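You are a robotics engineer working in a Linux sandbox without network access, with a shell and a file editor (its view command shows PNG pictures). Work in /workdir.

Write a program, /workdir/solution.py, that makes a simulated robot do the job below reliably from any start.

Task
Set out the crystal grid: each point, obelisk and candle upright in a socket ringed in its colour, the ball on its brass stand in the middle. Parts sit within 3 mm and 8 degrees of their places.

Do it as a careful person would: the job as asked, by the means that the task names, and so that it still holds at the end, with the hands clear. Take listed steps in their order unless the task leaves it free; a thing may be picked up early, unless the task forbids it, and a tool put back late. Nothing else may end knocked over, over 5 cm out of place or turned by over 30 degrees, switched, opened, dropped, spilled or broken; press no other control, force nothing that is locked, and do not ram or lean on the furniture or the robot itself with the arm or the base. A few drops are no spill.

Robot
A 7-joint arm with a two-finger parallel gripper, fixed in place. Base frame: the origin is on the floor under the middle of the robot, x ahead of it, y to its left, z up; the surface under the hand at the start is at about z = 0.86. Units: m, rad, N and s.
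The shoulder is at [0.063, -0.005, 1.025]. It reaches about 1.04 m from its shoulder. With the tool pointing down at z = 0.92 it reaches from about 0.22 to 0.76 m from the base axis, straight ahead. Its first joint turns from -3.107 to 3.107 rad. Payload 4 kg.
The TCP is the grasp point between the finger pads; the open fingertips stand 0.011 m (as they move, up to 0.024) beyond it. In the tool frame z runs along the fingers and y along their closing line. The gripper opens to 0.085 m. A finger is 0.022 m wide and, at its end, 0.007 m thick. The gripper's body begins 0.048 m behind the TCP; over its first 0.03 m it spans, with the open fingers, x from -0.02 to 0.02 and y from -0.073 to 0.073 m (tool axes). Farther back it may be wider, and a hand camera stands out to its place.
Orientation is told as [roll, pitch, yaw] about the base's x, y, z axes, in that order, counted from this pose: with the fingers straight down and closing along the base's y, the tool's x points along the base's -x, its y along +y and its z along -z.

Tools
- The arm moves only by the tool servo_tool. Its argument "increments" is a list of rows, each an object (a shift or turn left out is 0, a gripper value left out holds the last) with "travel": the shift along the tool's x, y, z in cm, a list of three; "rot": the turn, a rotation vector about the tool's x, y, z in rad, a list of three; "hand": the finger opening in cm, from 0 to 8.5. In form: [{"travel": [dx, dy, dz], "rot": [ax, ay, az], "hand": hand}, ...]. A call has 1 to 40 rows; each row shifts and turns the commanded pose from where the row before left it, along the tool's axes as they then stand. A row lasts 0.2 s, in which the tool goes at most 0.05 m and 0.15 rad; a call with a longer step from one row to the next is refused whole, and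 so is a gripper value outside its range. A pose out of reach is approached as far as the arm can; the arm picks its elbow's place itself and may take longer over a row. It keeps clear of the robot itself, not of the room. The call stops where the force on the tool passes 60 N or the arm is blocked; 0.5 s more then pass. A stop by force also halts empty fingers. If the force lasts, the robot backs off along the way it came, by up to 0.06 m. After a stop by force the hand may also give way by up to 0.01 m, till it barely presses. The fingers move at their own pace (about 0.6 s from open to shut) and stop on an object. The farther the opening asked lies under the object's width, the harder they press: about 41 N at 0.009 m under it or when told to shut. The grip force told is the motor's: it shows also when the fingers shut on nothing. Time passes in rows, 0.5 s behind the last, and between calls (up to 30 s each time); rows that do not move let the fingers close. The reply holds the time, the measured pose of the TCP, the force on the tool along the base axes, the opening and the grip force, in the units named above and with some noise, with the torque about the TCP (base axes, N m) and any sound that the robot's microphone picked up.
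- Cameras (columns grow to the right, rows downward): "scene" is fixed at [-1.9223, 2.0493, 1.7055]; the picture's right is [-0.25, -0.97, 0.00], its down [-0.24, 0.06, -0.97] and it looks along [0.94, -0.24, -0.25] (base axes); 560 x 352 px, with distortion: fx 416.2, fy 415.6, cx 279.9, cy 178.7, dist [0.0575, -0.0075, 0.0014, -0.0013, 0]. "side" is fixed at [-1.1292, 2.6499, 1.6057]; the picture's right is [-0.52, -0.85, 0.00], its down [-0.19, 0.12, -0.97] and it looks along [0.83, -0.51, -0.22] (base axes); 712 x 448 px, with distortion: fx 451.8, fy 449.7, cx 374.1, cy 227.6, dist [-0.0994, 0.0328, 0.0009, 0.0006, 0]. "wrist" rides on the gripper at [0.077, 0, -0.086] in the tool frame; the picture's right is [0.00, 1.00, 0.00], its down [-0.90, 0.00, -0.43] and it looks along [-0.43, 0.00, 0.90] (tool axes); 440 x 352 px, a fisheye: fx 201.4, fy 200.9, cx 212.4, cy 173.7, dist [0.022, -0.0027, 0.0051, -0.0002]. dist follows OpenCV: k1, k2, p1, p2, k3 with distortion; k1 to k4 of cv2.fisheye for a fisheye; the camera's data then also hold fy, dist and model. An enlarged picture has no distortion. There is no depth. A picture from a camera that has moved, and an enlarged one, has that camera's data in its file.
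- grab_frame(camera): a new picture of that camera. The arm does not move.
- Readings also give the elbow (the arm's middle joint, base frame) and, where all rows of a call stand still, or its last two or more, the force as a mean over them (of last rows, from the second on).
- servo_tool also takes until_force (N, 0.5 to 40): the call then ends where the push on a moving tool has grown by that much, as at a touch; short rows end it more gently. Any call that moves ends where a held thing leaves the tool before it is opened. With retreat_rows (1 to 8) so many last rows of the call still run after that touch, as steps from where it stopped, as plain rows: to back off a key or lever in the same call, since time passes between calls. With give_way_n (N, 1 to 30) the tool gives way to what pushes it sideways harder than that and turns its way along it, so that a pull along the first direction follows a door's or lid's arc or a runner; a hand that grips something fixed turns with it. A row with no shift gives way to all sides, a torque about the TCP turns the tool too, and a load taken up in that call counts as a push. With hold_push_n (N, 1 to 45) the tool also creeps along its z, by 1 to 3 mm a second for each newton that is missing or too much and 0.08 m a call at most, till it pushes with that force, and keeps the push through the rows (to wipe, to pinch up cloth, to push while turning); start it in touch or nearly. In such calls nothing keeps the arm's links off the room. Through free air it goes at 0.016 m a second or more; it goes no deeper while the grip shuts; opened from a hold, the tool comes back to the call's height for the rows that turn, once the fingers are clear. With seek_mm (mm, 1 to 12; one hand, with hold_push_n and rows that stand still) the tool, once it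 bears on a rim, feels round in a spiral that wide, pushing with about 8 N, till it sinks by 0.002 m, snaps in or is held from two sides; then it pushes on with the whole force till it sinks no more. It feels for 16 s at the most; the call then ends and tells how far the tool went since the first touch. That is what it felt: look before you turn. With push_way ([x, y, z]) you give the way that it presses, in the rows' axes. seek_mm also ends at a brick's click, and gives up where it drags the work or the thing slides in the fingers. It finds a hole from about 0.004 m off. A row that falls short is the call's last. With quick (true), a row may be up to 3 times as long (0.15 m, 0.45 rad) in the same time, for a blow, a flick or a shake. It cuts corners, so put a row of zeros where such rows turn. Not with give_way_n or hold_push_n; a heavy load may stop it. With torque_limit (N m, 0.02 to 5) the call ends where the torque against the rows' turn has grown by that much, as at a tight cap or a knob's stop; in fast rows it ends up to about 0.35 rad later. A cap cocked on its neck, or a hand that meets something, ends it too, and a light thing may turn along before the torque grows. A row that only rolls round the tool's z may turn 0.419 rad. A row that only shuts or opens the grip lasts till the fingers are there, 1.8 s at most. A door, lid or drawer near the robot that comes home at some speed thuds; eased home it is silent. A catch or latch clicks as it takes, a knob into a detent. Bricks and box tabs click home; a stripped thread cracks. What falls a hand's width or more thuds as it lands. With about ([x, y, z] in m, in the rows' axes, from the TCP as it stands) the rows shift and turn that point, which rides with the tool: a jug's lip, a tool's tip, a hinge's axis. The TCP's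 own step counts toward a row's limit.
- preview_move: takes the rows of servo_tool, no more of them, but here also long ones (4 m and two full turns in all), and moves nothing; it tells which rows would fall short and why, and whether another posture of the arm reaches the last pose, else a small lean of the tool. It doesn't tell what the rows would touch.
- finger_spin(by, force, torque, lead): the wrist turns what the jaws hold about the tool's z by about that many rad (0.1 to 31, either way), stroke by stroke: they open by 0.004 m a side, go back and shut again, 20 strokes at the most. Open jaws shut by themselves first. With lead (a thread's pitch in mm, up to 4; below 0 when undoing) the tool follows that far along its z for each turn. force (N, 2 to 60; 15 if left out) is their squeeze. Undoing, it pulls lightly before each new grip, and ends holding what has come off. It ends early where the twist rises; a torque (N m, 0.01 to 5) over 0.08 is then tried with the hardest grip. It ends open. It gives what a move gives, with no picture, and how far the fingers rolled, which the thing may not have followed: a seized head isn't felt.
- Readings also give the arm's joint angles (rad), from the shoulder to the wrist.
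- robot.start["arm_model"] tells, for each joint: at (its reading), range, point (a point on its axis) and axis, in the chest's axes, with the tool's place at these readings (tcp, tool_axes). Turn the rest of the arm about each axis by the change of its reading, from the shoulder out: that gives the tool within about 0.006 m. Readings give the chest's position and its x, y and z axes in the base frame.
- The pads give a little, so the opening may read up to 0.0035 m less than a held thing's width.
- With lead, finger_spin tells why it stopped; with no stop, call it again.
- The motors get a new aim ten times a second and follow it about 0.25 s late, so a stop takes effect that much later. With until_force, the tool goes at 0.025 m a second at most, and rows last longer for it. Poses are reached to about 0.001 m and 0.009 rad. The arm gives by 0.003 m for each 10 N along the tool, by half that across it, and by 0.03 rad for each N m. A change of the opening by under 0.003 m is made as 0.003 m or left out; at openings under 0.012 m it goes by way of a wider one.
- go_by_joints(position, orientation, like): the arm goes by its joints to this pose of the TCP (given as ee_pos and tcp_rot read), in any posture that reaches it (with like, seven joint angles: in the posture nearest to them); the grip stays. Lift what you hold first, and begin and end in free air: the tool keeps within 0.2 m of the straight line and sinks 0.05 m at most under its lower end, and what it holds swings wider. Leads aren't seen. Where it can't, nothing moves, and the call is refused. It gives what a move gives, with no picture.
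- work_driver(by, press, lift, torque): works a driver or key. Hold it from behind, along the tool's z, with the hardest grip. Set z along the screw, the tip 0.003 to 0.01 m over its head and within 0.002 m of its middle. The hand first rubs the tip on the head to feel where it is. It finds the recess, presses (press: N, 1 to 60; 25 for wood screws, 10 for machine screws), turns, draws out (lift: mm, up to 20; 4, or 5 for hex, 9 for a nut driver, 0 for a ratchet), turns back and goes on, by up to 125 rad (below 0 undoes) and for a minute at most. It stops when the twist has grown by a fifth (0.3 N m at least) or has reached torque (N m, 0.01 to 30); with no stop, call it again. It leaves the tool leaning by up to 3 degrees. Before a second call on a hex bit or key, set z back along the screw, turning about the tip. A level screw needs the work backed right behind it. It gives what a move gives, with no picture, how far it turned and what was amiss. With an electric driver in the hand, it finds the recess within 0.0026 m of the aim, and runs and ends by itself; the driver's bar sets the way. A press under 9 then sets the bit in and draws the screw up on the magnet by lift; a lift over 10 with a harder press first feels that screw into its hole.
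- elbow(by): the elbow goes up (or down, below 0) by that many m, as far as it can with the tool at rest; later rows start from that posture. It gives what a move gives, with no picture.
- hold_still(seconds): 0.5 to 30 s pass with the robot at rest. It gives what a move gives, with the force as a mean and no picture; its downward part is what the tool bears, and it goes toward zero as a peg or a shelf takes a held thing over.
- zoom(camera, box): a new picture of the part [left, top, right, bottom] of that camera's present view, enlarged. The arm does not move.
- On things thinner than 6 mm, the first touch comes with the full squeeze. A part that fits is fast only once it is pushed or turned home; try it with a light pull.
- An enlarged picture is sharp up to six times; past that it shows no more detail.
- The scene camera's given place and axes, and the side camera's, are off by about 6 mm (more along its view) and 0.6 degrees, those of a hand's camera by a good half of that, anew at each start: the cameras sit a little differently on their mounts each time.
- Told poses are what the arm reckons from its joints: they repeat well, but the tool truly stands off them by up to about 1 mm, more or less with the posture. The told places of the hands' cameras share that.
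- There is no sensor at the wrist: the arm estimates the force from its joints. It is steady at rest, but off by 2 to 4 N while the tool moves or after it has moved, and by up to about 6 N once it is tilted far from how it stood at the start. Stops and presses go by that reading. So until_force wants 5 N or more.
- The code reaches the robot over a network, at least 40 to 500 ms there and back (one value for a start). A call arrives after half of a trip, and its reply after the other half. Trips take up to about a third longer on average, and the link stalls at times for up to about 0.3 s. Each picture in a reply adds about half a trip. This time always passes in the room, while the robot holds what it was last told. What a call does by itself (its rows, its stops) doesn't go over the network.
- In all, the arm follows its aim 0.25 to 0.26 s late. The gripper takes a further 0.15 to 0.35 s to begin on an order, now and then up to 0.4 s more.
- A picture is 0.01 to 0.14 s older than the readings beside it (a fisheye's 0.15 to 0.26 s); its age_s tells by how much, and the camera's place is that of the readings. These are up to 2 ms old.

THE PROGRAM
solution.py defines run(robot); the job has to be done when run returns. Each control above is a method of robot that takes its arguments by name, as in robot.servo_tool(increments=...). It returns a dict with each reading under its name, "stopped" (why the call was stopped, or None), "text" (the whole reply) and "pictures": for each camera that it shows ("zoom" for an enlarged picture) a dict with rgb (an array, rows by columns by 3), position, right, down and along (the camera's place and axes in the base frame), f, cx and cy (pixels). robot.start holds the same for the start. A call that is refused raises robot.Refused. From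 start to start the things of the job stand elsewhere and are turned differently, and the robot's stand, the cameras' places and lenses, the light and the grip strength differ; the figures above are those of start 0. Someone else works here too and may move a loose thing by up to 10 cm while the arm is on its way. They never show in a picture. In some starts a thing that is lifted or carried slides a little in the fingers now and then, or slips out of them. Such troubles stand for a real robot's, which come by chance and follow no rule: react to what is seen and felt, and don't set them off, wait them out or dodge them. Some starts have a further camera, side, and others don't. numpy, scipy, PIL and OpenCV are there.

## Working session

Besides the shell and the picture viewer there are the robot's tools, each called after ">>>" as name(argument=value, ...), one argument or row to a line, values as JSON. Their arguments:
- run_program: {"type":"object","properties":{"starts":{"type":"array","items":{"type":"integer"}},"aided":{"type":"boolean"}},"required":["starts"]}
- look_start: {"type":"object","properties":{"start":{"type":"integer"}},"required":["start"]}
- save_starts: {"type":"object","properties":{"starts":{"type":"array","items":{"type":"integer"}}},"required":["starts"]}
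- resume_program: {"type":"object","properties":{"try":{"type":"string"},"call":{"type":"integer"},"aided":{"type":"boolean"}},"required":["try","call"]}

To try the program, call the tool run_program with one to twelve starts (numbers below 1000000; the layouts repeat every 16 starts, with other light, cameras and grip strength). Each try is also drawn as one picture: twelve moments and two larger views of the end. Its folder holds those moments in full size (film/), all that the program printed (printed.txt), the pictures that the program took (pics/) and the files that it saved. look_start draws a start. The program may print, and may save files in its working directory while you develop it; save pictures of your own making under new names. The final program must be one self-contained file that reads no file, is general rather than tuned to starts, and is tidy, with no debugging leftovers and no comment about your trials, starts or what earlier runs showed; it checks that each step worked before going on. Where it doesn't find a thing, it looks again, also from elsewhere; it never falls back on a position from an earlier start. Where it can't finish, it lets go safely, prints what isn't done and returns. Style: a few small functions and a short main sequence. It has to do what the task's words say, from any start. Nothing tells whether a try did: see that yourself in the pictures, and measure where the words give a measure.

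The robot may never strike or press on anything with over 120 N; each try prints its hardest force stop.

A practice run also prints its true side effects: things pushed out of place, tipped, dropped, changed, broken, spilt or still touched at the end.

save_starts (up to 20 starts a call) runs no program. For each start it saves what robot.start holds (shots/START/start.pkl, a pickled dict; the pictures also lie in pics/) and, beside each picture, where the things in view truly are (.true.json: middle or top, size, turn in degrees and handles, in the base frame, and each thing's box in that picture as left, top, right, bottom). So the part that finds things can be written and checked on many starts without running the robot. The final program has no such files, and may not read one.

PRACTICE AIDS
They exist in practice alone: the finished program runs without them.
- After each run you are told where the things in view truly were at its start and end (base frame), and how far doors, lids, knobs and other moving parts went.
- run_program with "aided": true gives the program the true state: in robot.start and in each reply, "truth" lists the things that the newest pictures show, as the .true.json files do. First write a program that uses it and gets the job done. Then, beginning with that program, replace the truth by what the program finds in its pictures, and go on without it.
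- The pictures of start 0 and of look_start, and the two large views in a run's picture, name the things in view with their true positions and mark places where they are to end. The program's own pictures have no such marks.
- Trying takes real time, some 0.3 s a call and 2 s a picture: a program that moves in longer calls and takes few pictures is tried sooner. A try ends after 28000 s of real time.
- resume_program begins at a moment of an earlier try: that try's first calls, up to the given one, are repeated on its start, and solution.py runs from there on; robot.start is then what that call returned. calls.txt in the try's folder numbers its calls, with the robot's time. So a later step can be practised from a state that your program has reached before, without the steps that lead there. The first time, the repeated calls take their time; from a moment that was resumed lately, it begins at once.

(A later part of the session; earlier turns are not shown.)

```bash
cd /workdir && cat src/a_geom.py src/b_view.py src/c_board.py src/d_shapes.py
```

```text
"""Sets out the crystal grid: points, obelisks and candles in their sockets, the ball on its stand.

All seeing is done with enlarged pictures of the hand camera, by fitting the known shapes to their
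edges.  The rings of the board calibrate that camera.  Units: m, rad, N; poses are 4 x 4 matrices.
"""
from copy import copy
from dataclasses import dataclass, field, replace

import cv2
import numpy as np
from scipy import ndimage
from scipy.optimize import least_squares, linear_sum_assignment
from scipy.spatial import ConvexHull, cKDTree
from scipy.spatial.transform import Rotation

UP = np.array([0.0, 0.0, 1.0])


class Trouble(Exception):
    """A step did not work."""


class Stuck(Trouble):
    """A step did not work, and will not while things stand as they do."""


# ---------------------------------------------------------------- geometry

def rot_z(angle):
    c, s = np.cos(angle), np.sin(angle)
    return np.array([[c, -s, 0], [s, c, 0], [0, 0, 1]])


def rot_y(angle):
    c, s = np.cos(angle), np.sin(angle)
    return np.array([[c, 0, s], [0, 1, 0], [-s, 0, c]])


def wrap(angle):
    return (angle + np.pi) % (2 * np.pi) - np.pi


def make_pose(place, turn=np.eye(3)):
    pose = np.eye(4)
    pose[:3, :3], pose[:3, 3] = turn, place
    return pose


def shifted(pose, by):
    return make_pose(pose[:3, 3] + by, pose[:3, :3])


def step_pose(six):
    """The pose for a shift and a rotation vector."""
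    return make_pose(six[:3], cv2.Rodrigues(np.asarray(six[3:], float))[0])


def apply(pose, points):
    return points @ pose[:3, :3].T + pose[:3, 3]


def turn_between(a, b):
    """The rotation vector from pose a to pose b, in a's axes."""
    return Rotation.from_matrix(a[:3, :3].T @ b[:3, :3]).as_rotvec()


def ring(radius, count, z=0.0, phase=0.0):
    angle = phase + np.arange(count) * 2 * np.pi / count
    return np.stack([radius * np.cos(angle), radius * np.sin(angle), np.full(count, z)], 1)


def grid_shifts(reach, step):
    """Level shifts on a grid, out to reach."""
    count = int(round(reach / step))
    shifts = step * np.mgrid[-count:count + 1, -count:count + 1, 0:1].reshape(3, -1).T
    return shifts[np.linalg.norm(shifts, axis=1) <= reach + step / 2]


def unit(vectors):
    return vectors / (np.linalg.norm(vectors, axis=-1, keepdims=True) + 1e-12)


# ---------------------------------------------------------------- pictures

def sample(image, pixels):
    """The image's values at the given (column, row) places, which may have any leading shape."""
    flat = np.asarray(pixels, np.float32).reshape(-1, 2)
    padded = np.zeros((-(-len(flat) // 1024) * 1024 or 1024, 2), np.float32)
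    padded[:len(flat)] = flat
    got = cv2.remap(image, padded.reshape(-1, 1024, 2), None, cv2.INTER_LINEAR, borderMode=cv2.BORDER_REPLICATE)
    return got.reshape(len(padded), -1)[:len(flat)].reshape(pixels.shape[:-1] + image.shape[2:])


def camera_pose(picture):
    axes = np.array([picture["right"], picture["down"], picture["along"]]).T
    return make_pose(picture["position"], Rotation.from_matrix(axes).as_matrix())


class View:
    """An enlarged picture with its pinhole camera; hidden marks the pixels that show the fingers."""

    def __init__(self, picture, correction=np.eye(4)):
        self.rgb = picture["rgb"].astype(np.float32)
        self.told = camera_pose(picture)
        self.pose = self.told @ correction
        self.f, self.centre = picture["f"], np.array([picture["cx"], picture["cy"]]) - 0.5
        self.hidden = np.zeros(self.rgb.shape[:2], np.float32)
        self.floor = 0.0  # what lies under this height is sunk into the board
        self.tones = self.whitened()
        self.edge_maps = {}

    def whitened(self):
        """The colours, mixed so that wood grain, shade and noise count little and alike."""
        soft = cv2.GaussianBlur(self.rgb, (0, 0), 1.0)
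        steps = np.concatenate([(soft[2::3, ::3] - soft[:-2:3, ::3]).reshape(-1, 3),
                                (soft[::3, 2::3] - soft[::3, :-2:3]).reshape(-1, 3)]) / 2
        size = np.linalg.norm(steps, axis=1)
        steps = steps[size <= np.percentile(size, 80)]
        values, axes = np.linalg.eigh(steps.T @ steps / len(steps))
        return (self.rgb @ (axes / np.sqrt(values + 0.15 * values[-1] + 0.05))).astype(np.float32)

    def edge_map(self, blur):
        """Edge strength from 0 to 1 and doubled edge direction, as a vector for each pixel."""
        if blur not in self.edge_maps:
            soft = cv2.GaussianBlur(self.tones, (0, 0), max(0.8, 0.5 * blur))
            gx, gy = (cv2.Sobel(soft, cv2.CV_32F, dx, 1 - dx, scale=1 / 8) for dx in (1, 0))
            xx, yy, xy = (gx * gx).sum(2), (gy * gy).sum(2), (gx * gy).sum(2)
            edges = np.stack([xx - yy, 2 * xy], 2) / (xx + yy + 16 / max(1, 0.5 * blur))[..., None]
            self.edge_maps[blur] = cv2.GaussianBlur(edges, (0, 0), max(0.5, 0.7 * blur))
        return self.edge_maps[blur]

    @property
    def eye(self):
        return self.pose[:3, 3]

    def project(self, points, pose=None):
        pose = self.pose if pose is None else pose
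        local = (points - pose[:3, 3]) @ pose[:3, :3]
        return local[..., :2] / np.maximum(local[..., 2:], 1e-3) * self.f + self.centre

    def scale(self, point):
        """Pixels for each metre at that point."""
        return self.f / max((point - self.eye) @ self.pose[:3, 2], 1e-3)

    def shows(self, pixels, border=2):
        rows, columns = self.hidden.shape
        inside = ((pixels > border) & (pixels < np.array([columns, rows]) - 1 - border)).all(-1)
        return inside & (sample(self.hidden, pixels) < 0.5)

    def trace(self, points, tangents):
        """Pixels and normals in the picture for points on edges."""
        pixels = self.project(points)
        along = unit(self.project(points + 1e-4 * tangents) - pixels)
        return pixels, np.stack([along[..., 1], -along[..., 0]], -1)

    def outline(self, points):
        """The pixels inside the convex outline of these points."""
        mask = np.zeros(self.hidden.shape, np.uint8)
        cv2.fillConvexPoly(mask, cv2.convexHull(self.project(points).clip(-1e6, 1e6).round().astype(np.int32)), 1)
        return mask

    def hide(self, points, margin=0.001):
        """Leaves the pixels of a convex thing out of all fits."""
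        if ((points - self.eye) @ self.pose[:3, 2]).min() > 0.01:
            size = 1 + 2 * round(margin * self.scale(points.mean(0)))
            self.hidden = np.maximum(self.hidden, cv2.dilate(self.outline(points), np.ones((size, size))))

    def edge_support(self, pixels, normals, blur):
        """How well the picture's edges run with these: 1 is perfect, and chance gives 0."""
        edges = sample(self.edge_map(blur), pixels)
        nx, ny = normals[..., 0], normals[..., 1]
        return edges[..., 0] * (nx * nx - ny * ny) + edges[..., 1] * 2 * nx * ny

    def nearest_edges(self, pixels, normals, reach):
        """The places of the best edges within reach pixels across these, and a weight for each."""
        offsets = np.arange(-np.ceil(reach) - 3, np.ceil(reach) + 3.1, 0.5)
        along = np.stack([-normals[:, 1], normals[:, 0]], 1)
        lines = pixels[:, None] + offsets[:, None] * normals[:, None]
        profile = sum(sample(self.tones, lines + side * along[:, None]) for side in (-1.5, 0, 1.5)) / 3
        strength = 2 * np.linalg.norm(ndimage.gaussian_filter1d(profile, 1.8, axis=1, order=1), axis=2)
        before, here, after = strength[:, :-2], strength[:, 1:-1], strength[:, 2:]
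        nearness = np.exp(-0.5 * (offsets[1:-1] / reach) ** 2) * (abs(offsets[1:-1]) <= reach)
        merit = (here >= before) & (here > after)
        merit = merit * np.sqrt(here) * nearness
        at = np.arange(len(pixels)), merit.argmax(1)
        curve = np.minimum(before[at] - 2 * here[at] + after[at], -1e-6)
        offset = offsets[1:-1][at[1]] + 0.25 * np.clip((before[at] - after[at]) / curve, -1, 1)
        weight = (merit[at] > 0) * here[at] ** 2 / (here[at] ** 2 + 25) * self.shows(pixels, reach)
        return pixels + offset[:, None] * normals, weight


def plan_view(view, image, corner, shape, cell, z):
    """The image of a view laid onto a level grid (rows along x), and where the view shows that grid."""
    to_plane = np.array([[0, cell, corner[0]], [cell, 0, corner[1]], [0, 0, z]]) - np.outer(view.eye, UP)
    lens = np.array([[view.f, 0, view.centre[0]], [0, view.f, view.centre[1]], [0, 0, 1]])
    warp = lens @ view.pose[:3, :3].T @ to_plane
    flags = cv2.INTER_LINEAR | cv2.WARP_INVERSE_MAP
    rows, columns = np.ogrid[:shape[0], :shape[1]]
    ahead = warp[2, 0] * columns + warp[2, 1] * rows + warp[2, 2] > 0
    shown = cv2.warpPerspective(1 - view.hidden, warp, shape[::-1], flags=flags) > 0.99
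    return cv2.warpPerspective(image, warp, shape[::-1], flags=flags, borderMode=cv2.BORDER_REPLICATE), shown & ahead


# ---------------------------------------------------------------- the board

BOARD_RADIUS, BOARD_THICKNESS = 0.129, 0.020
RING_RADII = (0.0155, 0.0213)
SOCKETS = np.vstack([ring(0.052, 6), ring(0.104, 6), np.zeros((1, 3))])


def ring_edges(board, count=24):
    """Points and tangents on both edges of all the coloured rings."""
    points = SOCKETS[:, None] + np.vstack([ring(radius, count) for radius in RING_RADII])
    tangents = np.tile(ring(1, count, phase=np.pi / 2), (2 * len(SOCKETS), 1))
    return apply(board, points.reshape(-1, 3)), tangents @ board[:3, :3].T


def spot_board(view, z):
    """The pose at which the pattern of rings best fits one picture."""
    cell, size = 0.002, 600
    corner = view.eye[:2] - cell * size / 2
    colours, shown = plan_view(view, view.rgb, corner, (size, size), cell, z)
    distance = cell * np.hypot(*np.mgrid[-14:15, -14:15])
    band, around = abs(distance - 0.0184) < 0.0025, abs(distance - 0.0245) < 0.002
    contrast = cv2.filter2D(colours, -1, band / band.sum() - around / around.sum())
    rings = np.minimum(np.linalg.norm(contrast, axis=2), 60) * shown
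    best = (-1, None)
    for yaw in np.radians(np.arange(0, 60, 2)):
        steps = np.round(SOCKETS @ rot_z(yaw).T / cell).astype(int)
        total = sum(np.roll(rings, (-dx, -dy), (0, 1)) for dx, dy, _ in steps)
        at = np.unravel_index(total.argmax(), total.shape)
        if total[at] > best[0]:
            best = total[at], make_pose([*(corner + cell * np.array(at)), z], rot_z(yaw))
    return best[1]


def match_rings(view, board, reach):
    """Ring edges as points of the board, with the pixels, normals and weights they are seen at."""
    pixels, normals = view.trace(*ring_edges(board, 48))
    found, weight = view.nearest_edges(pixels, normals, max(1.5, reach * view.scale(board[:3, 3])))
    seen = weight > 0.3
    return ring_edges(np.eye(4), 48)[0][seen], found[seen], normals[seen], weight[seen]


def ring_misfit(view, board, matches, camera=None):
    points, found, normals, weight = matches
    return ((view.project(apply(board, points), camera) - found) * normals).sum(1) * weight


def moved_board(board, change):
    return board @ make_pose(change[:3], rot_z(change[3]))


def fit_board(view, board, search=0.012):
    """The board's pose as this picture shows it, and how well the rings in sight bear it out."""
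    points, tangents = ring_edges(board)
    shifts = grid_shifts(search, 0.001)
    pixels, normals = view.project(points + shifts[:, None]), view.trace(points, tangents)[1]
    blur = max(1, round(0.001 * view.scale(board[:3, 3])))
    board = shifted(board, shifts[(view.edge_support(pixels, normals, blur) * view.shows(pixels)).sum(1).argmax()])
    for reach in (0.0028, 0.0015, 0.0007):
        matches = match_rings(view, board, reach)
        if len(matches[0]) < 30:
            return board, 0.0
        loose = np.array([0.01, 0.01, 0.003, 0.05])
        fit = least_squares(lambda x: np.r_[ring_misfit(view, moved_board(board, x * loose), matches), x],
                            np.zeros(4), loss="cauchy", f_scale=max(0.5, 0.3 * reach * view.scale(board[:3, 3])))
        board = moved_board(board, fit.x * loose)
    pixels, normals = view.trace(*ring_edges(board, 48))
    return board, float(view.edge_support(pixels, normals, 1)[view.shows(pixels)].mean())


def calibrate(views, board):
    """The board's pose and the correction of the camera's told pose that make all views agree."""
    matches = [match_rings(view, fit_board(view, board)[0], 0.0007) for view in views]
    loose = np.array([0.03, 0.03, 0.01, 0.2, 0.003, 0.003, 0.006, 0.007, 0.007, 0.007])

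    def misfit(x):
        pose, correction = moved_board(board, x[:4] * loose[:4]), step_pose(x[4:] * loose[4:])
        errors = [ring_misfit(view, pose, m, view.told @ correction) / np.sqrt(len(m[0]) + 1)
                  for view, m in zip(views, matches)]
        return np.r_[np.concatenate(errors) / 0.15, x]

    x = least_squares(misfit, np.zeros(10)).x * loose
    return moved_board(board, x[:4]), step_pose(x[4:])


# ---------------------------------------------------------------- the shapes of the parts

ROUND = 40


class Solid:
    """A convex body with that many sides round its z axis; the profile lists (half width, height)."""

    def __init__(self, sides, profile):
        loops = [ring(half / np.cos(np.pi / sides), sides, z, -np.pi / sides) for half, z in profile]
        self.corners = np.vstack(loops)
        walls = [np.cross(np.roll(low, -1, 0) - low, high - low) for low, high in zip(loops, loops[1:])]
        self.normals = unit(np.vstack(walls + [-UP, UP]))
        self.levels = (self.normals * np.vstack(loops[:-1] + [loops[0][0], loops[-1][0]])).sum(1)
        bottom, top, edges = len(self.normals) - 2, len(self.normals) - 1, []
        for row, side in np.ndindex(len(loops), sides):
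            here, last = row * sides + side, row == len(loops) - 1
            edges.append((here, row * sides + (side + 1) % sides, here - sides if row else bottom,
                          top if last else here))
            if not last:
                edges.append((here, here + sides, here, row * sides + (side - 1) % sides))
        edges = np.array(edges)
        self.ends, self.faces = self.corners[edges[:, :2]], edges[:, 2:]
        self.sharp = self.normals[self.faces].prod(1).sum(1) < 0.95

    def edges_from(self, eye):
        """The edges seen from there, and for each whether it belongs to the outline."""
        facing = (self.normals @ eye > self.levels)[self.faces].sum(1)
        seen = (facing == 1) | ((facing == 2) & self.sharp)
        return self.ends[seen], facing[seen] == 1

    def covers(self, points, eye):
        """Whether the body stands between the points and the eye."""
        height, rate = points @ self.normals.T - self.levels + 2e-4, (eye - points) @ self.normals.T
        crossing = -height / np.where(abs(rate) < 1e-9, 1e-9, rate)
        return np.where(rate < 0, crossing, 0).max(1).clip(0) < np.where(rate >= 0, crossing, 1).min(1)


def loop_edges(points):
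    return np.stack([points, np.roll(points, -1, 0)], 1)


@dataclass(frozen=True, eq=False)
class Shape:
    """A kind of part.  Its origin is the middle of its foot, and a flat side faces along its x."""
    name: str
    solids: tuple
    sides: int        # 0 for a round part
    width: float      # where the fingers take it
    middle: float     # the height of its centre of mass
    depth: float      # how far its foot sinks under the top of the board
    hold: tuple       # the lowest and highest place for the fingers
    falls: tuple      # the angles of its axis from the vertical at which it can rest after a fall

    @property
    def radius(self):
        return self.width / 2 / (np.cos(np.pi / self.sides) if self.sides else 1)

    @property
    def height(self):
        return self.corners[:, 2].max()

    @property
    def corners(self):
        return np.vstack([solid.corners for solid in self.solids])

    @property
    def skin(self):
        """Points along all its edges."""
        return np.vstack([np.linspace(a, b, 2 + int(np.linalg.norm(b - a) / 0.005))[:-1]
                          for solid in self.solids for a, b in solid.ends])

    @property
    def turns(self):
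        """The turns about its axis that leave it looking the same."""
        count = self.sides or 24
        return [make_pose(np.zeros(3), rot_z(2 * np.pi * index / count)) for index in range(count)]

    def edges_from(self, eye):
        if self.name == "ball":
            away = self.middle * UP - eye
            squeeze = self.radius ** 2 / (away @ away)
            across = np.linalg.svd(away[None])[2][1:]
            rim = self.middle * UP - squeeze * away + ring(self.radius * np.sqrt(1 - squeeze), ROUND)[:, :2] @ across
            return loop_edges(rim), np.ones(ROUND, bool)
        found = [solid.edges_from(eye) for solid in self.solids]
        if self.name == "stand" and eye[2] > self.height:
            found.append((loop_edges(ring(CUP_RADIUS, ROUND, self.height)), np.zeros(ROUND, bool)))
        return np.vstack([ends for ends, _ in found]), np.concatenate([outer for _, outer in found])

    def edge_points(self, pose, view, count):
        """Points and tangents spread over the edges seen in a view, and which lie on the outline."""
        eye = apply(np.linalg.inv(pose), view.eye)
        ends, outer = self.edges_from(eye)
        spans = ends[:, 1] - ends[:, 0]
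        lengths = np.linalg.norm(np.cross(spans, unit(ends[:, 0] - eye)), axis=1)
        marks = (np.arange(count) + 0.5) / count * lengths.sum()
        which = np.searchsorted(lengths.cumsum(), marks)
        share = 1 - (lengths.cumsum()[which] - marks) / lengths[which]
        points = ends[which, 0] + spans[which] * np.clip(share, 0.1, 0.9)[:, None]
        keep = apply(pose, points)[:, 2] > view.floor
        for solid in self.solids if len(self.solids) > 1 else ():
            keep &= ~solid.covers(points, eye)
        return apply(pose, points[keep]), unit(spans[which][keep]) @ pose[:3, :3].T, outer[which][keep]

    def resting(self, place, heading, fall=0.0):
        """Its pose upright or fallen, with its centre of mass over that place of a level surface."""
        turn = rot_z(heading) @ rot_y(fall)
        origin = place - turn[:, 2] * self.middle
        origin[2] = place[2] - (self.corners @ turn[2]).min()
        return make_pose(origin, turn)


CUP_RADIUS = 0.011
BALL_SEAT = 0.030  # the ball rests this high over the foot of the stand
POINT = Shape("point", (Solid(6, [(0.010, 0), (0.010, 0.044), (0.0003, 0.0595)]),),
              6, 0.020, 0.025, 0.010, (0.031, 0.040), (np.pi / 2,))
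OBELISK = Shape("obelisk", (Solid(4, [(0.010, 0), (0.0085, 0.035), (0.0003, 0.0455)]),),
                4, 0.020, 0.019, 0.010, (0.025, 0.033), (np.pi / 2 + 0.04,))
CANDLE = Shape("candle", (Solid(ROUND, [(0.009, 0), (0.0098, 0.0008), (0.0098, 0.0578), (0.0008, 0.063)]),),
               0, 0.020, 0.030, 0.010, (0.038, 0.050), (np.pi / 2,))
STAND = Shape("stand", (Solid(ROUND, [(0.014, 0.0097), (0.014, 0.0328)]),
                        Solid(ROUND, [(0.0047, 0), (0.0062, 0.0015), (0.0062, 0.0097)])),
              0, 0.028, 0.019, 0.0097, (0.022, 0.030), (np.pi / 2, np.pi))
BALL = Shape("ball", (Solid(12, [(0.018 * np.sin(a), 0.018 * (1 - np.cos(a))) for a in np.linspace(0.01, 3.13, 7)]),),
             0, 0.036, 0.018, 0.0, (0.018, 0.018), ())


def support(shape, pose, views, blur=1):
    """How well the views bear out that shape at that pose: 1 is perfect, and chance gives 0."""
    total = count = 0.0
    for view in views:
        points, tangents, outer = shape.edge_points(pose, view, 120)
        pixels, normals = view.trace(points, tangents)
        weight = view.shows(pixels) * np.where(outer, 1.0, 0.5)
        total, count = total + view.edge_support(pixels, normals, blur) @ weight, count + weight.sum()
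    return total / max(count, 30)


def refine(shape, pose, views, frame, loose, reaches=(0.002, 0.001, 0.0005, 0.0004)):
    """Fits the pose to the edges.  It may move along and turn about the frame's axes by about loose."""
    loose, into, x = np.asarray(loose, float), np.linalg.inv(frame), np.zeros(6)

    def moved(change):
        return frame @ step_pose(change * loose) @ into @ pose

    for reach in reaches:
        now, rows, gaps, weights = moved(x), [], [], []
        nudges = [moved(x + 1e-3 * e) @ np.linalg.inv(now) for e in np.eye(6)]
        for view in views:
            points, tangents, outer = shape.edge_points(now, view, 200)
            pixels, normals = view.trace(points, tangents)
            scale = view.scale(now[:3, 3])
            pixel_reach = max(1.5, reach * scale)
            found, weight = view.nearest_edges(pixels, normals, pixel_reach)
            rows.append(np.stack([((view.project(apply(n, points)) - pixels) * normals).sum(1) * 1e3
                                  for n in nudges], 1) / pixel_reach)
            gaps.append(((found - pixels) * normals).sum(1) / pixel_reach)
            weights.append(weight * np.where(outer, 1.0, 0.5))
        rows, gaps, weights, step = np.vstack(rows), np.concatenate(gaps), np.concatenate(weights), np.zeros(6)
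        for _ in range(5):
            trust = weights / (1 + ((gaps - rows @ step) / 0.35) ** 2)
            step = np.linalg.solve(rows.T * trust @ rows + np.eye(6), rows.T * trust @ gaps - x)
        x = x + step
    return moved(x)


def best_shift(shape, pose, views, shifts, step):
    """The pose moved by the one of the shifts that the views bear out best, and that support."""
    total, count = np.zeros(len(shifts)), np.full(len(shifts), 15.0)
    for view in views:
        points, tangents, outer = shape.edge_points(pose, view, 48)
        pixels, normals = view.project(points + shifts[:, None]), view.trace(points, tangents)[1]
        blur = int(np.clip(round(0.7 * step * view.scale(pose[:3, 3])), 1, 6))
        weight = view.shows(pixels) * np.where(outer, 1.0, 0.4)
        total, count = total + (view.edge_support(pixels, normals, blur) * weight).sum(1), count + weight.sum(1)
    best = (total / count).argmax()
    return shifted(pose, shifts[best]), total[best] / count[best]


def settle(shape, pose, views, search, leaning=False):
    """The best pose of a resting part within search of the given one, and its support."""
    centre, askew = apply(pose, shape.middle * UP), abs(pose[2, 2]) < 0.9
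    turns = np.arange(0, 2 * np.pi / shape.sides - 0.01, 0.13) if shape.sides else [0.0]
    axis = UP if askew else pose[:3, 2]
    if askew:
        turns = np.linspace(-0.24, 0.24, 5)
    step = max(0.001, search / 12)
    starts = [best_shift(shape, step_pose(np.r_[centre, turn * axis]) @ make_pose(-centre) @ pose, views,
                         grid_shifts(search, step), step) for turn in turns]
    fits = []
    for start, _ in sorted(starts, key=lambda start: -start[1])[:2]:
        frame = make_pose(apply(start, shape.middle * UP))
        if leaning:
            start = refine(shape, start, views, frame, [0.005] * 3 + [0.2] * 3, (0.004, 0.003, 0.002, 0.001, 0.001))
        fits.append(refine(shape, start, views, frame, [0.005, 0.005, 0, 0, 0, 0.3 if askew or shape.sides else 0]))
    return max(((fit, support(shape, fit, views)) for fit in fits), key=lambda fit: fit[1])
```

```bash
cd /workdir && cat src/e_find.py src/f_table.py src/g_arm.py
```

```text
# ---------------------------------------------------------------- finding the parts

@dataclass(eq=False)
class Part:
    name: str
    shape: Shape
    colour: tuple
    ring_colour: tuple
    socket: np.ndarray = None  # its socket's pose on the board
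    pose: np.ndarray = None    # where it was last seen
    found: bool = False        # whether it is known to be there
    placed: bool = False
    not_at: list = field(default_factory=list)  # places where a close look did not show it
    failed: list = field(default_factory=list)  # tool poses from which it could not be taken

    @property
    def centre(self):
        return apply(self.pose, self.shape.middle * UP)

    @property
    def upright(self):
        return self.pose[2, 2] > 0.9


def list_parts():
    """The parts in the order of the work, with the rough colours of each and of its ring."""
    return [Part("amethyst point", POINT, (181, 117, 180), (135, 92, 200)),
            Part("rose quartz point", POINT, (231, 180, 179), (248, 160, 210)),
            Part("citrine point", POINT, (234, 212, 95), (247, 235, 95)),
            Part("aventurine point", POINT, (129, 189, 115), (76, 168, 110)),
            Part("sodalite point", POINT, (113, 130, 184), (77, 112, 228)),
            Part("jasper point", POINT, (216, 99, 67), (218, 82, 92)),
            *(Part("obelisk", OBELISK, (133, 119, 107), (148, 158, 176)) for _ in range(3)),
            *(Part("candle", CANDLE, (72, 64, 55), (75, 80, 86)) for _ in range(3)),
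            Part("stand", STAND, (172, 128, 53), (252, 252, 252)),
            Part("ball", BALL, (226, 226, 224), None)]


def colour_gap(seen, wanted):
    """How far two colours lie apart; brightness counts little."""
    ratio = np.log((np.asarray(seen) + 20) / (np.asarray(wanted) + 20))
    return np.hypot(np.linalg.norm(ratio - ratio.mean()), 0.3 * ratio.mean())


def colour_of(shape, pose, views):
    masks = [cv2.erode(view.outline(apply(pose, shape.corners)), np.ones((3, 3))) > view.hidden for view in views]
    colours = [np.percentile(view.rgb[mask], 35, axis=0) for view, mask in zip(views, masks) if mask.any()]
    return np.mean(colours, 0) if colours else np.zeros(3)


def merit(part, fit, colour):
    """How well a sighting with that support and colour stands for the part; brass on wood has faint edges."""
    gap = colour_gap(colour, part.colour)
    return fit - 0.4 * gap - max(0, gap - 0.3) + 0.13 * (part.shape is STAND)


def ring_colour(board, socket, views):
    bands = [view.project(apply(board, socket * [1, 1, 0] + ring(np.mean(RING_RADII), 24))) for view in views]
    return np.median(np.vstack([sample(view.rgb, band)[view.shows(band)] for view, band in zip(views, bands)]), 0)


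def assign_sockets(parts, board, views):
    """Gives each part a socket ringed in its colour; the ball goes where the stand goes."""
    colours = [ring_colour(board, socket, views) for socket in SOCKETS]
    sides = [(6,)] * 6 + [(4, 0)] * 6 + [(0,)]
    gaps = [[colour_gap(colour, part.ring_colour) + (part.shape.sides not in fits)
             for colour, fits in zip(colours, sides)] for part in parts[:-1]]
    for part, index in zip(parts, linear_sum_assignment(gaps)[1]):
        x, y, _ = SOCKETS[index]
        part.socket = make_pose([x, y, -part.shape.depth], rot_z(np.arctan2(y, x)))
    parts[-1].socket = shifted(parts[-2].socket, BALL_SEAT * UP)


def views_of(views, point, most=5):
    """The views that show a point, the nearest first."""
    showing = [view for view in views if view.shows(view.project(point), 8)]
    return sorted(showing, key=lambda view: np.linalg.norm(view.eye - point))[:most]


def rough_sighting(shape, place, views, fall):
    """The best fit of a resting part within 15 mm of a place, and its support."""
    shifts = 0.0025 * np.mgrid[-6:6, -6:6, 0:1].reshape(3, -1).T + [0.00125, 0.00125, 0]
    headings = np.arange(0, 2 * np.pi / shape.sides - 0.01, 0.53) if shape.sides else [0.0]
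    if np.sin(fall) > 0.1:
        headings = np.arange(16) * np.pi / 8
    return max((best_shift(shape, shape.resting(place, heading, fall), views, shifts, 0.0025)
                for heading in headings), key=lambda fit: fit[1])


def sightings(parts, views, places, falls, leaning=False):
    """What may be one of these parts at these places, as (merit, part, pose); falls gives a shape's angles."""
    stances = [(shape, fall) for shape in dict.fromkeys(part.shape for part in parts) for fall in falls(shape)]
    found = []
    for place in places:
        near = views_of(views, place + 0.02 * UP, 4)
        for shape, fall in stances if len(near) > 1 else ():
            pose, fit = rough_sighting(shape, place, near, fall)
            showing = views_of(views, apply(pose, shape.middle * UP))
            if fit > (0.17 if shape is STAND else 0.22) and len(showing) > 1:
                pose, fit = settle(shape, pose, showing, 0.003, leaning)
                colour = colour_of(shape, pose, showing)
                found += [(merit(part, fit, colour), part, pose) for part in parts if part.shape is shape]
    return found


def take_sightings(parts, found, least):
    """Gives the parts that are missing the best sightings at places that no other part holds."""
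    for score, part, pose in sorted(found, key=lambda sighting: -sighting[0]):
        centre = apply(pose, part.shape.middle * UP)
        taken = [other.centre for other in parts if other.found] + (part.not_at if score < 0.55 else [])
        if score > least and not part.found and all(np.linalg.norm(place - centre) > 0.019 for place in taken):
            part.pose, part.found = pose, True


# ---------------------------------------------------------------- the table and what else is on it

CELL, CELLS = 0.005, 280


def hue_of(rgb):
    red, green, blue = np.moveaxis(rgb, -1, 0)
    return np.arctan2(np.sqrt(3) * (green - blue), 2 * red - green - blue)


def busy_pixels(view, z):
    """From 0 to 1: whether each pixel lies near an edge that is stronger than the grain of the wood."""
    size = 1 + 2 * round(0.005 * view.f / (view.eye[2] - z))
    edges = cv2.dilate(np.linalg.norm(view.edge_map(1), axis=2), np.ones((size, size)))
    return np.clip((edges - 0.62) / 0.15, 0, 1)


class Table:
    """A map of the table round the board."""

    def __init__(self, board, views):
        self.board, self.board_lost, self.z = board, False, board[2, 3] - BOARD_THICKNESS
        self.corner = board[:2, 3] - CELL * CELLS / 2
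        self.cells = np.dstack([*(self.corner[:, None, None] + CELL * np.mgrid[:CELLS, :CELLS]),
                                np.full((CELLS, CELLS), self.z)])
        self.rim = self.find_rim(board, views)
        self.inside = self.depth_map(self.rim)
        self.room = self.depth_map(np.vstack([self.rim, ring(0.25, 12, self.z)]))
        self.clutter = np.zeros((0, 3))

    def agreement(self, views, images, height, finer=1, doubt=0.3):
        """For each cell at that height, the mean of the images of the views that show it."""
        total = count = 0
        for view, image in zip(views, images):
            laid, shown = plan_view(view, image, self.corner, (finer * CELLS,) * 2, CELL / finer, self.z + height)
            total, count = total + laid.T * shown.T, count + shown.T
        return (total / (count + np.float32(doubt))).T

    def find_rim(self, board, views):
        """The outline of all that has the colour of the wood next to the board."""
        beside = [view.project(apply(board, ring(BOARD_RADIUS + 0.02, 60, -BOARD_THICKNESS))) for view in views]
        wood = np.median(np.vstack([sample(v.rgb, b)[v.shows(b)] for v, b in zip(views, beside)]), 0)
        wooden = [(abs(hue_of(view.rgb) - hue_of(wood) - 0.1) < 0.3) &
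                  (view.rgb[..., 1] - view.rgb[..., 2] > 0.55 * (wood[1] - wood[2])) for view in views]
        share = self.agreement(views, [mask.astype(np.float32) for mask in wooden], 0)
        labels = ndimage.label(ndimage.binary_opening(share > 0.5, iterations=2))[0]
        points = self.cells[labels == 1 + np.bincount(labels.ravel())[1:].argmax()]
        return points[ConvexHull(points[:, :2]).vertices]

    def depth_map(self, points):
        """How far each cell lies inside the convex outline of the points."""
        sides = ConvexHull(points[:, :2]).equations
        return -(self.cells[..., :2] @ sides[:, :2].T + sides[:, 2]).max(2)

    def read(self, grid, points):
        return sample(grid.astype(np.float32), (points[..., 1::-1] - self.corner[::-1]) / CELL)

    def ground(self, points):
        """The height of the board or the table under the points."""
        on_board = np.linalg.norm(points[..., :2] - self.board[:2, 3], axis=-1) < BOARD_RADIUS
        return self.z + BOARD_THICKNESS * on_board

    def busy_places(self, views, centre, reach):
        """The middles of the 30 mm tiles near centre on which the views agree that there is something."""
        busy = self.agreement(views, [busy_pixels(view, self.z) for view in views], 0.015) * (self.inside > 0.008)
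        tiles = np.unique(np.argwhere(ndimage.uniform_filter(busy, 3) > 0.55) // 6, axis=0)
        places = self.corner + CELL * (6 * tiles + 2.5)
        places = places[np.linalg.norm(places - centre[:2], axis=1) < reach]
        return np.column_stack([places, self.ground(places)])

    def map_clutter(self, views, parts):
        """Collects the points under all edges in space on which the views agree, but for the board and parts."""
        known = [apply(part.pose, part.shape.corners) for part in parts if part.found]
        known.append(apply(self.board, np.vstack([ring(BOARD_RADIUS, 24, z) for z in (0, -BOARD_THICKNESS)])))
        images = []
        for view in views:
            size = 1 + 2 * round(0.005 * view.f / (view.eye[2] - self.z))
            beyond = cv2.dilate(1 - view.outline(self.rim), np.ones((size, size)), iterations=2)
            explained = cv2.dilate(beyond + sum(map(view.outline, known)), np.ones((size, size))) > 0
            cos, sin = rot_z(2 * np.arctan2(view.pose[1, 0], view.pose[0, 0]))[:2, 0]
            images.append(view.edge_map(2) @ np.float32([[cos, sin], [sin, -cos]]) * ~explained[..., None])
        heights = np.arange(0, 0.125, 0.004)
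        votes = np.array([np.linalg.norm(self.agreement(views, images, height, 2, 1), axis=2) for height in heights])
        labels = ndimage.label(votes.max(0) > 0.42, np.ones((3, 3)))[0]
        cells = np.argwhere((labels > 0) & (np.bincount(labels.ravel())[labels] > 9))
        tops = np.column_stack([self.corner + CELL / 2 * cells, self.z + heights[votes.argmax(0)][tuple(cells.T)]])
        columns = np.vstack([tops - drop * UP for drop in heights])
        self.clutter = CELL * np.unique(np.round(columns[columns[:, 2] > self.z + 0.005] / CELL), axis=0)


# ---------------------------------------------------------------- the arm

SHOULDER = np.array([0.06, 0.0, 1.025])
UPPER_ARM, FOREARM, WRIST_TO_TCP = 0.4208, 0.3143, 0.3095
DOWN = np.diag([-1.0, 1.0, -1.0])
PAD = 0.011  # half the width of a finger
WIDE_OPEN = 0.085


def tool_turn(head, tilt):
    """The tool's axes when its camera side points along head and is raised by tilt."""
    return rot_z(head + np.pi) @ rot_y(tilt) @ DOWN


def bearing(point):
    return np.arctan2(point[1] - SHOULDER[1], point[0] - SHOULDER[0])


def posture(pose):
    """The joint angles for a tool pose, with the elbow straight over the line to the wrist."""
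    wrist = pose[:3, 3] - WRIST_TO_TCP * pose[:3, 2] - SHOULDER
    bend = np.arccos(np.clip((wrist @ wrist - UPPER_ARM ** 2 - FOREARM ** 2) / (2 * UPPER_ARM * FOREARM), -1, 1))
    swing = np.arctan2(wrist[1], wrist[0])
    lean = (np.arctan2(np.hypot(*wrist[:2]), wrist[2])
            - np.arctan2(FOREARM * np.sin(bend), UPPER_ARM + FOREARM * np.cos(bend)))
    hand = (rot_z(swing) @ rot_y(lean + bend)).T @ pose[:3, :3] @ rot_z(np.pi)
    return np.array([swing, lean, 0, bend, -np.arctan2(hand[1, 2], hand[0, 2]),
                     np.arccos(np.clip(hand[2, 2], -1, 1)), -np.arctan2(hand[2, 1], -hand[2, 0])])


def pose_at(joints):
    swing, lean, _, bend, twist, nod, roll = joints
    upper, fore = rot_z(swing) @ rot_y(lean), rot_z(swing) @ rot_y(lean + bend)
    turn = fore @ rot_z(-twist) @ rot_y(nod) @ rot_z(np.pi - roll)
    return make_pose(SHOULDER + UPPER_ARM * upper[:, 2] + FOREARM * fore[:, 2] + WRIST_TO_TCP * turn[:, 2], turn)


def strain(pose):
    """A cost that grows near the limits of the arm, and is infinite beyond them."""
    _, lean, _, bend, twist, nod, roll = posture(pose)
    out = UPPER_ARM * np.sin(lean) + FOREARM * np.sin(lean + bend)
    if not (0.42 < bend < 2.4 and out > 0.25 and 0.3 < nod < 1.97 and abs(twist) < 1.5 and abs(roll) < 2.8):
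        return np.inf
    return 0.08 * roll ** 2 + 0.3 * twist ** 2 + max(0, 0.65 - bend) + 8 * max(0, 0.33 - out)


def fingertip(opening):
    """How far the fingertips stand beyond the TCP."""
    return np.sqrt(0.0575 ** 2 - (opening / 2 - 0.0055) ** 2) - 0.033


def block(near, far, counts):
    """Points that fill a tapering block between two rectangles, each given as (x, x, y, y, z)."""
    return np.array([(x, y, z) for x0, x1, y0, y1, z in np.linspace(near, far, counts[2])
                     for x in np.linspace(x0, x1, counts[0]) for y in np.linspace(y0, y1, counts[1])])


def finger_blocks(opening):
    half, tip = opening / 2, fingertip(opening)
    pad_end = (-PAD, PAD, half, half + 0.0135, tip - 0.0375)
    knuckle = (-0.0195, 0.0195, half + 0.001, half + 0.031, tip - 0.048)
    finger = [block((-PAD, PAD, half, half + 0.0075, tip), pad_end, (5, 2, 7)), block(pad_end, knuckle, (3, 3, 2)),
              block(knuckle, (-0.02, 0.02, 0.005, 0.066, -0.07), (3, 4, 4))]
    return finger + [points * [1, -1, 1] for points in finger]


BODY = np.vstack([block((-0.02, 0.02, -0.02, 0.02, -0.048), (-0.038, 0.038, -0.066, 0.066, -0.085), (3, 5, 3)),
                  block((0.06, 0.093, -0.016, 0.016, -0.072), (0.04, 0.1, -0.03, 0.03, -0.16), (3, 3, 4)),
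                  *(ring(0.047, 10, z) for z in np.arange(-0.1, -0.36, -0.05))])


def hand_points(opening):
    return np.vstack(finger_blocks(opening) + [BODY])


class Arm:
    """Moves the hand, keeps its readings and takes its pictures."""

    def __init__(self, robot):
        self.robot = robot
        self.note(robot.start)
        self.aim = self.pose
        self.lens = robot.start["pictures"]["wrist"]
        self.mount = np.linalg.inv(self.pose) @ camera_pose(self.lens)
        self.correction = np.eye(4)

    def note(self, reply):
        self.pose = make_pose(reply["ee_pos"], Rotation.from_euler("xyz", reply["tcp_rot"]).as_matrix() @ DOWN)
        self.opening, self.joints, self.stopped = reply["opening"], reply["joint angles"], reply.get("stopped")
        self.holding = reply["grip_force"] > 5 and self.opening > 0.008

    def call(self, control, **arguments):
        try:
            return getattr(self.robot, control)(**arguments)
        except self.robot.Refused as refusal:
            self.aim = self.pose
            raise Trouble(f"{control} was refused: {refusal}") from None

    def follow(self, poses, opening=None, **options):
        """Runs through the poses, one for each row; tells whether it got to the last."""
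        for first in range(0, len(poses), 40):
            rows = []
            for pose in poses[first:first + 40]:
                step = np.linalg.inv(self.aim) @ pose
                rows.append({"travel": list(100 * step[:3, 3]), "rot": list(turn_between(self.aim, pose))})
                self.aim = pose
            if opening is not None:
                rows[0]["hand"] = 100 * opening
            self.note(self.call("servo_tool", increments=rows, **options))
            if not self.stopped and not self.is_at(self.aim, 0.012):
                self.stopped = "the arm fell short"
            if self.stopped or not self.is_at(self.aim, 0.004):
                self.aim = self.pose
            if self.stopped:
                return False
        return True

    def is_at(self, pose, within):
        return (np.linalg.norm(self.pose[:3, 3] - pose[:3, 3]) < within
                and np.linalg.norm(turn_between(self.pose, pose)) < 10 * within)

    def line(self, goal, step=0.02, opening=None, **options):
        """Goes straight to a pose, at most step in a row."""
        shift, turn = goal[:3, 3] - self.aim[:3, 3], turn_between(self.aim, goal)
        count = 1 + int(max(np.linalg.norm(shift) / step, np.linalg.norm(turn) / 0.1))
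        poses = [shifted(self.aim @ step_pose(np.r_[0, 0, 0, share * turn]), share * shift)
                 for share in np.arange(1, count + 1) / count]
        return self.follow(poses, opening, **options)

    def swing(self, goal, lift=lambda pose: pose, opening=None):
        """Goes to a pose as the joints would; lift raises each pose on the way as far as it must be."""
        start, end = posture(self.aim), posture(goal)
        for count in range(2, 200):
            poses = [self.aim]
            for share in (1 - np.cos(np.pi * np.arange(1, count + 1) / count)) / 2:
                pose = pose_at(start + share * (end - start))
                pose[2, 3] = self.aim[2, 3] + share * (goal[2, 3] - self.aim[2, 3])
                poses.append(lift(pose))
            if all(np.linalg.norm(b[:3, 3] - a[:3, 3]) < 0.04 and np.linalg.norm(turn_between(a, b)) < 0.14
                   for a, b in zip(poses, poses[1:])):
                break
        return self.follow(poses[1:] + poses[-1:], opening)

    def jump(self, goal):
        """Goes to a pose high in the air by the joints, and so takes the plain posture."""
        self.note(self.call("go_by_joints", position=list(goal[:3, 3]), like=list(posture(goal)),
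                            orientation=list(Rotation.from_matrix(goal[:3, :3] @ DOWN).as_euler("xyz"))))
        self.aim = goal
        self.follow([goal])

    def grip(self, opening):
        self.follow([self.aim], min(opening, WIDE_OPEN))

    def zoom(self, box):
        reply = self.call("zoom", camera="wrist", box=[int(edge) for edge in box])
        view = View(reply["pictures"]["zoom"], self.correction)
        for points in finger_blocks(self.opening):
            view.hide(apply(self.pose, points))
        return view

    def look_at(self, point, half):
        """An enlarged picture that reaches half pixels of the hand camera to each side of a point."""
        x, y, z = apply(np.linalg.inv(self.pose @ self.mount @ self.correction), point)
        pixel = [self.lens["cx"], self.lens["cy"]] + self.lens["f"] * np.arctan2(np.hypot(x, y), z) * unit(np.r_[x, y])
        pixel = np.clip(pixel.round(), half, np.array(self.lens["rgb"].shape[1::-1]) - half)
        return self.zoom([*(pixel - half), *(pixel + half)])
```

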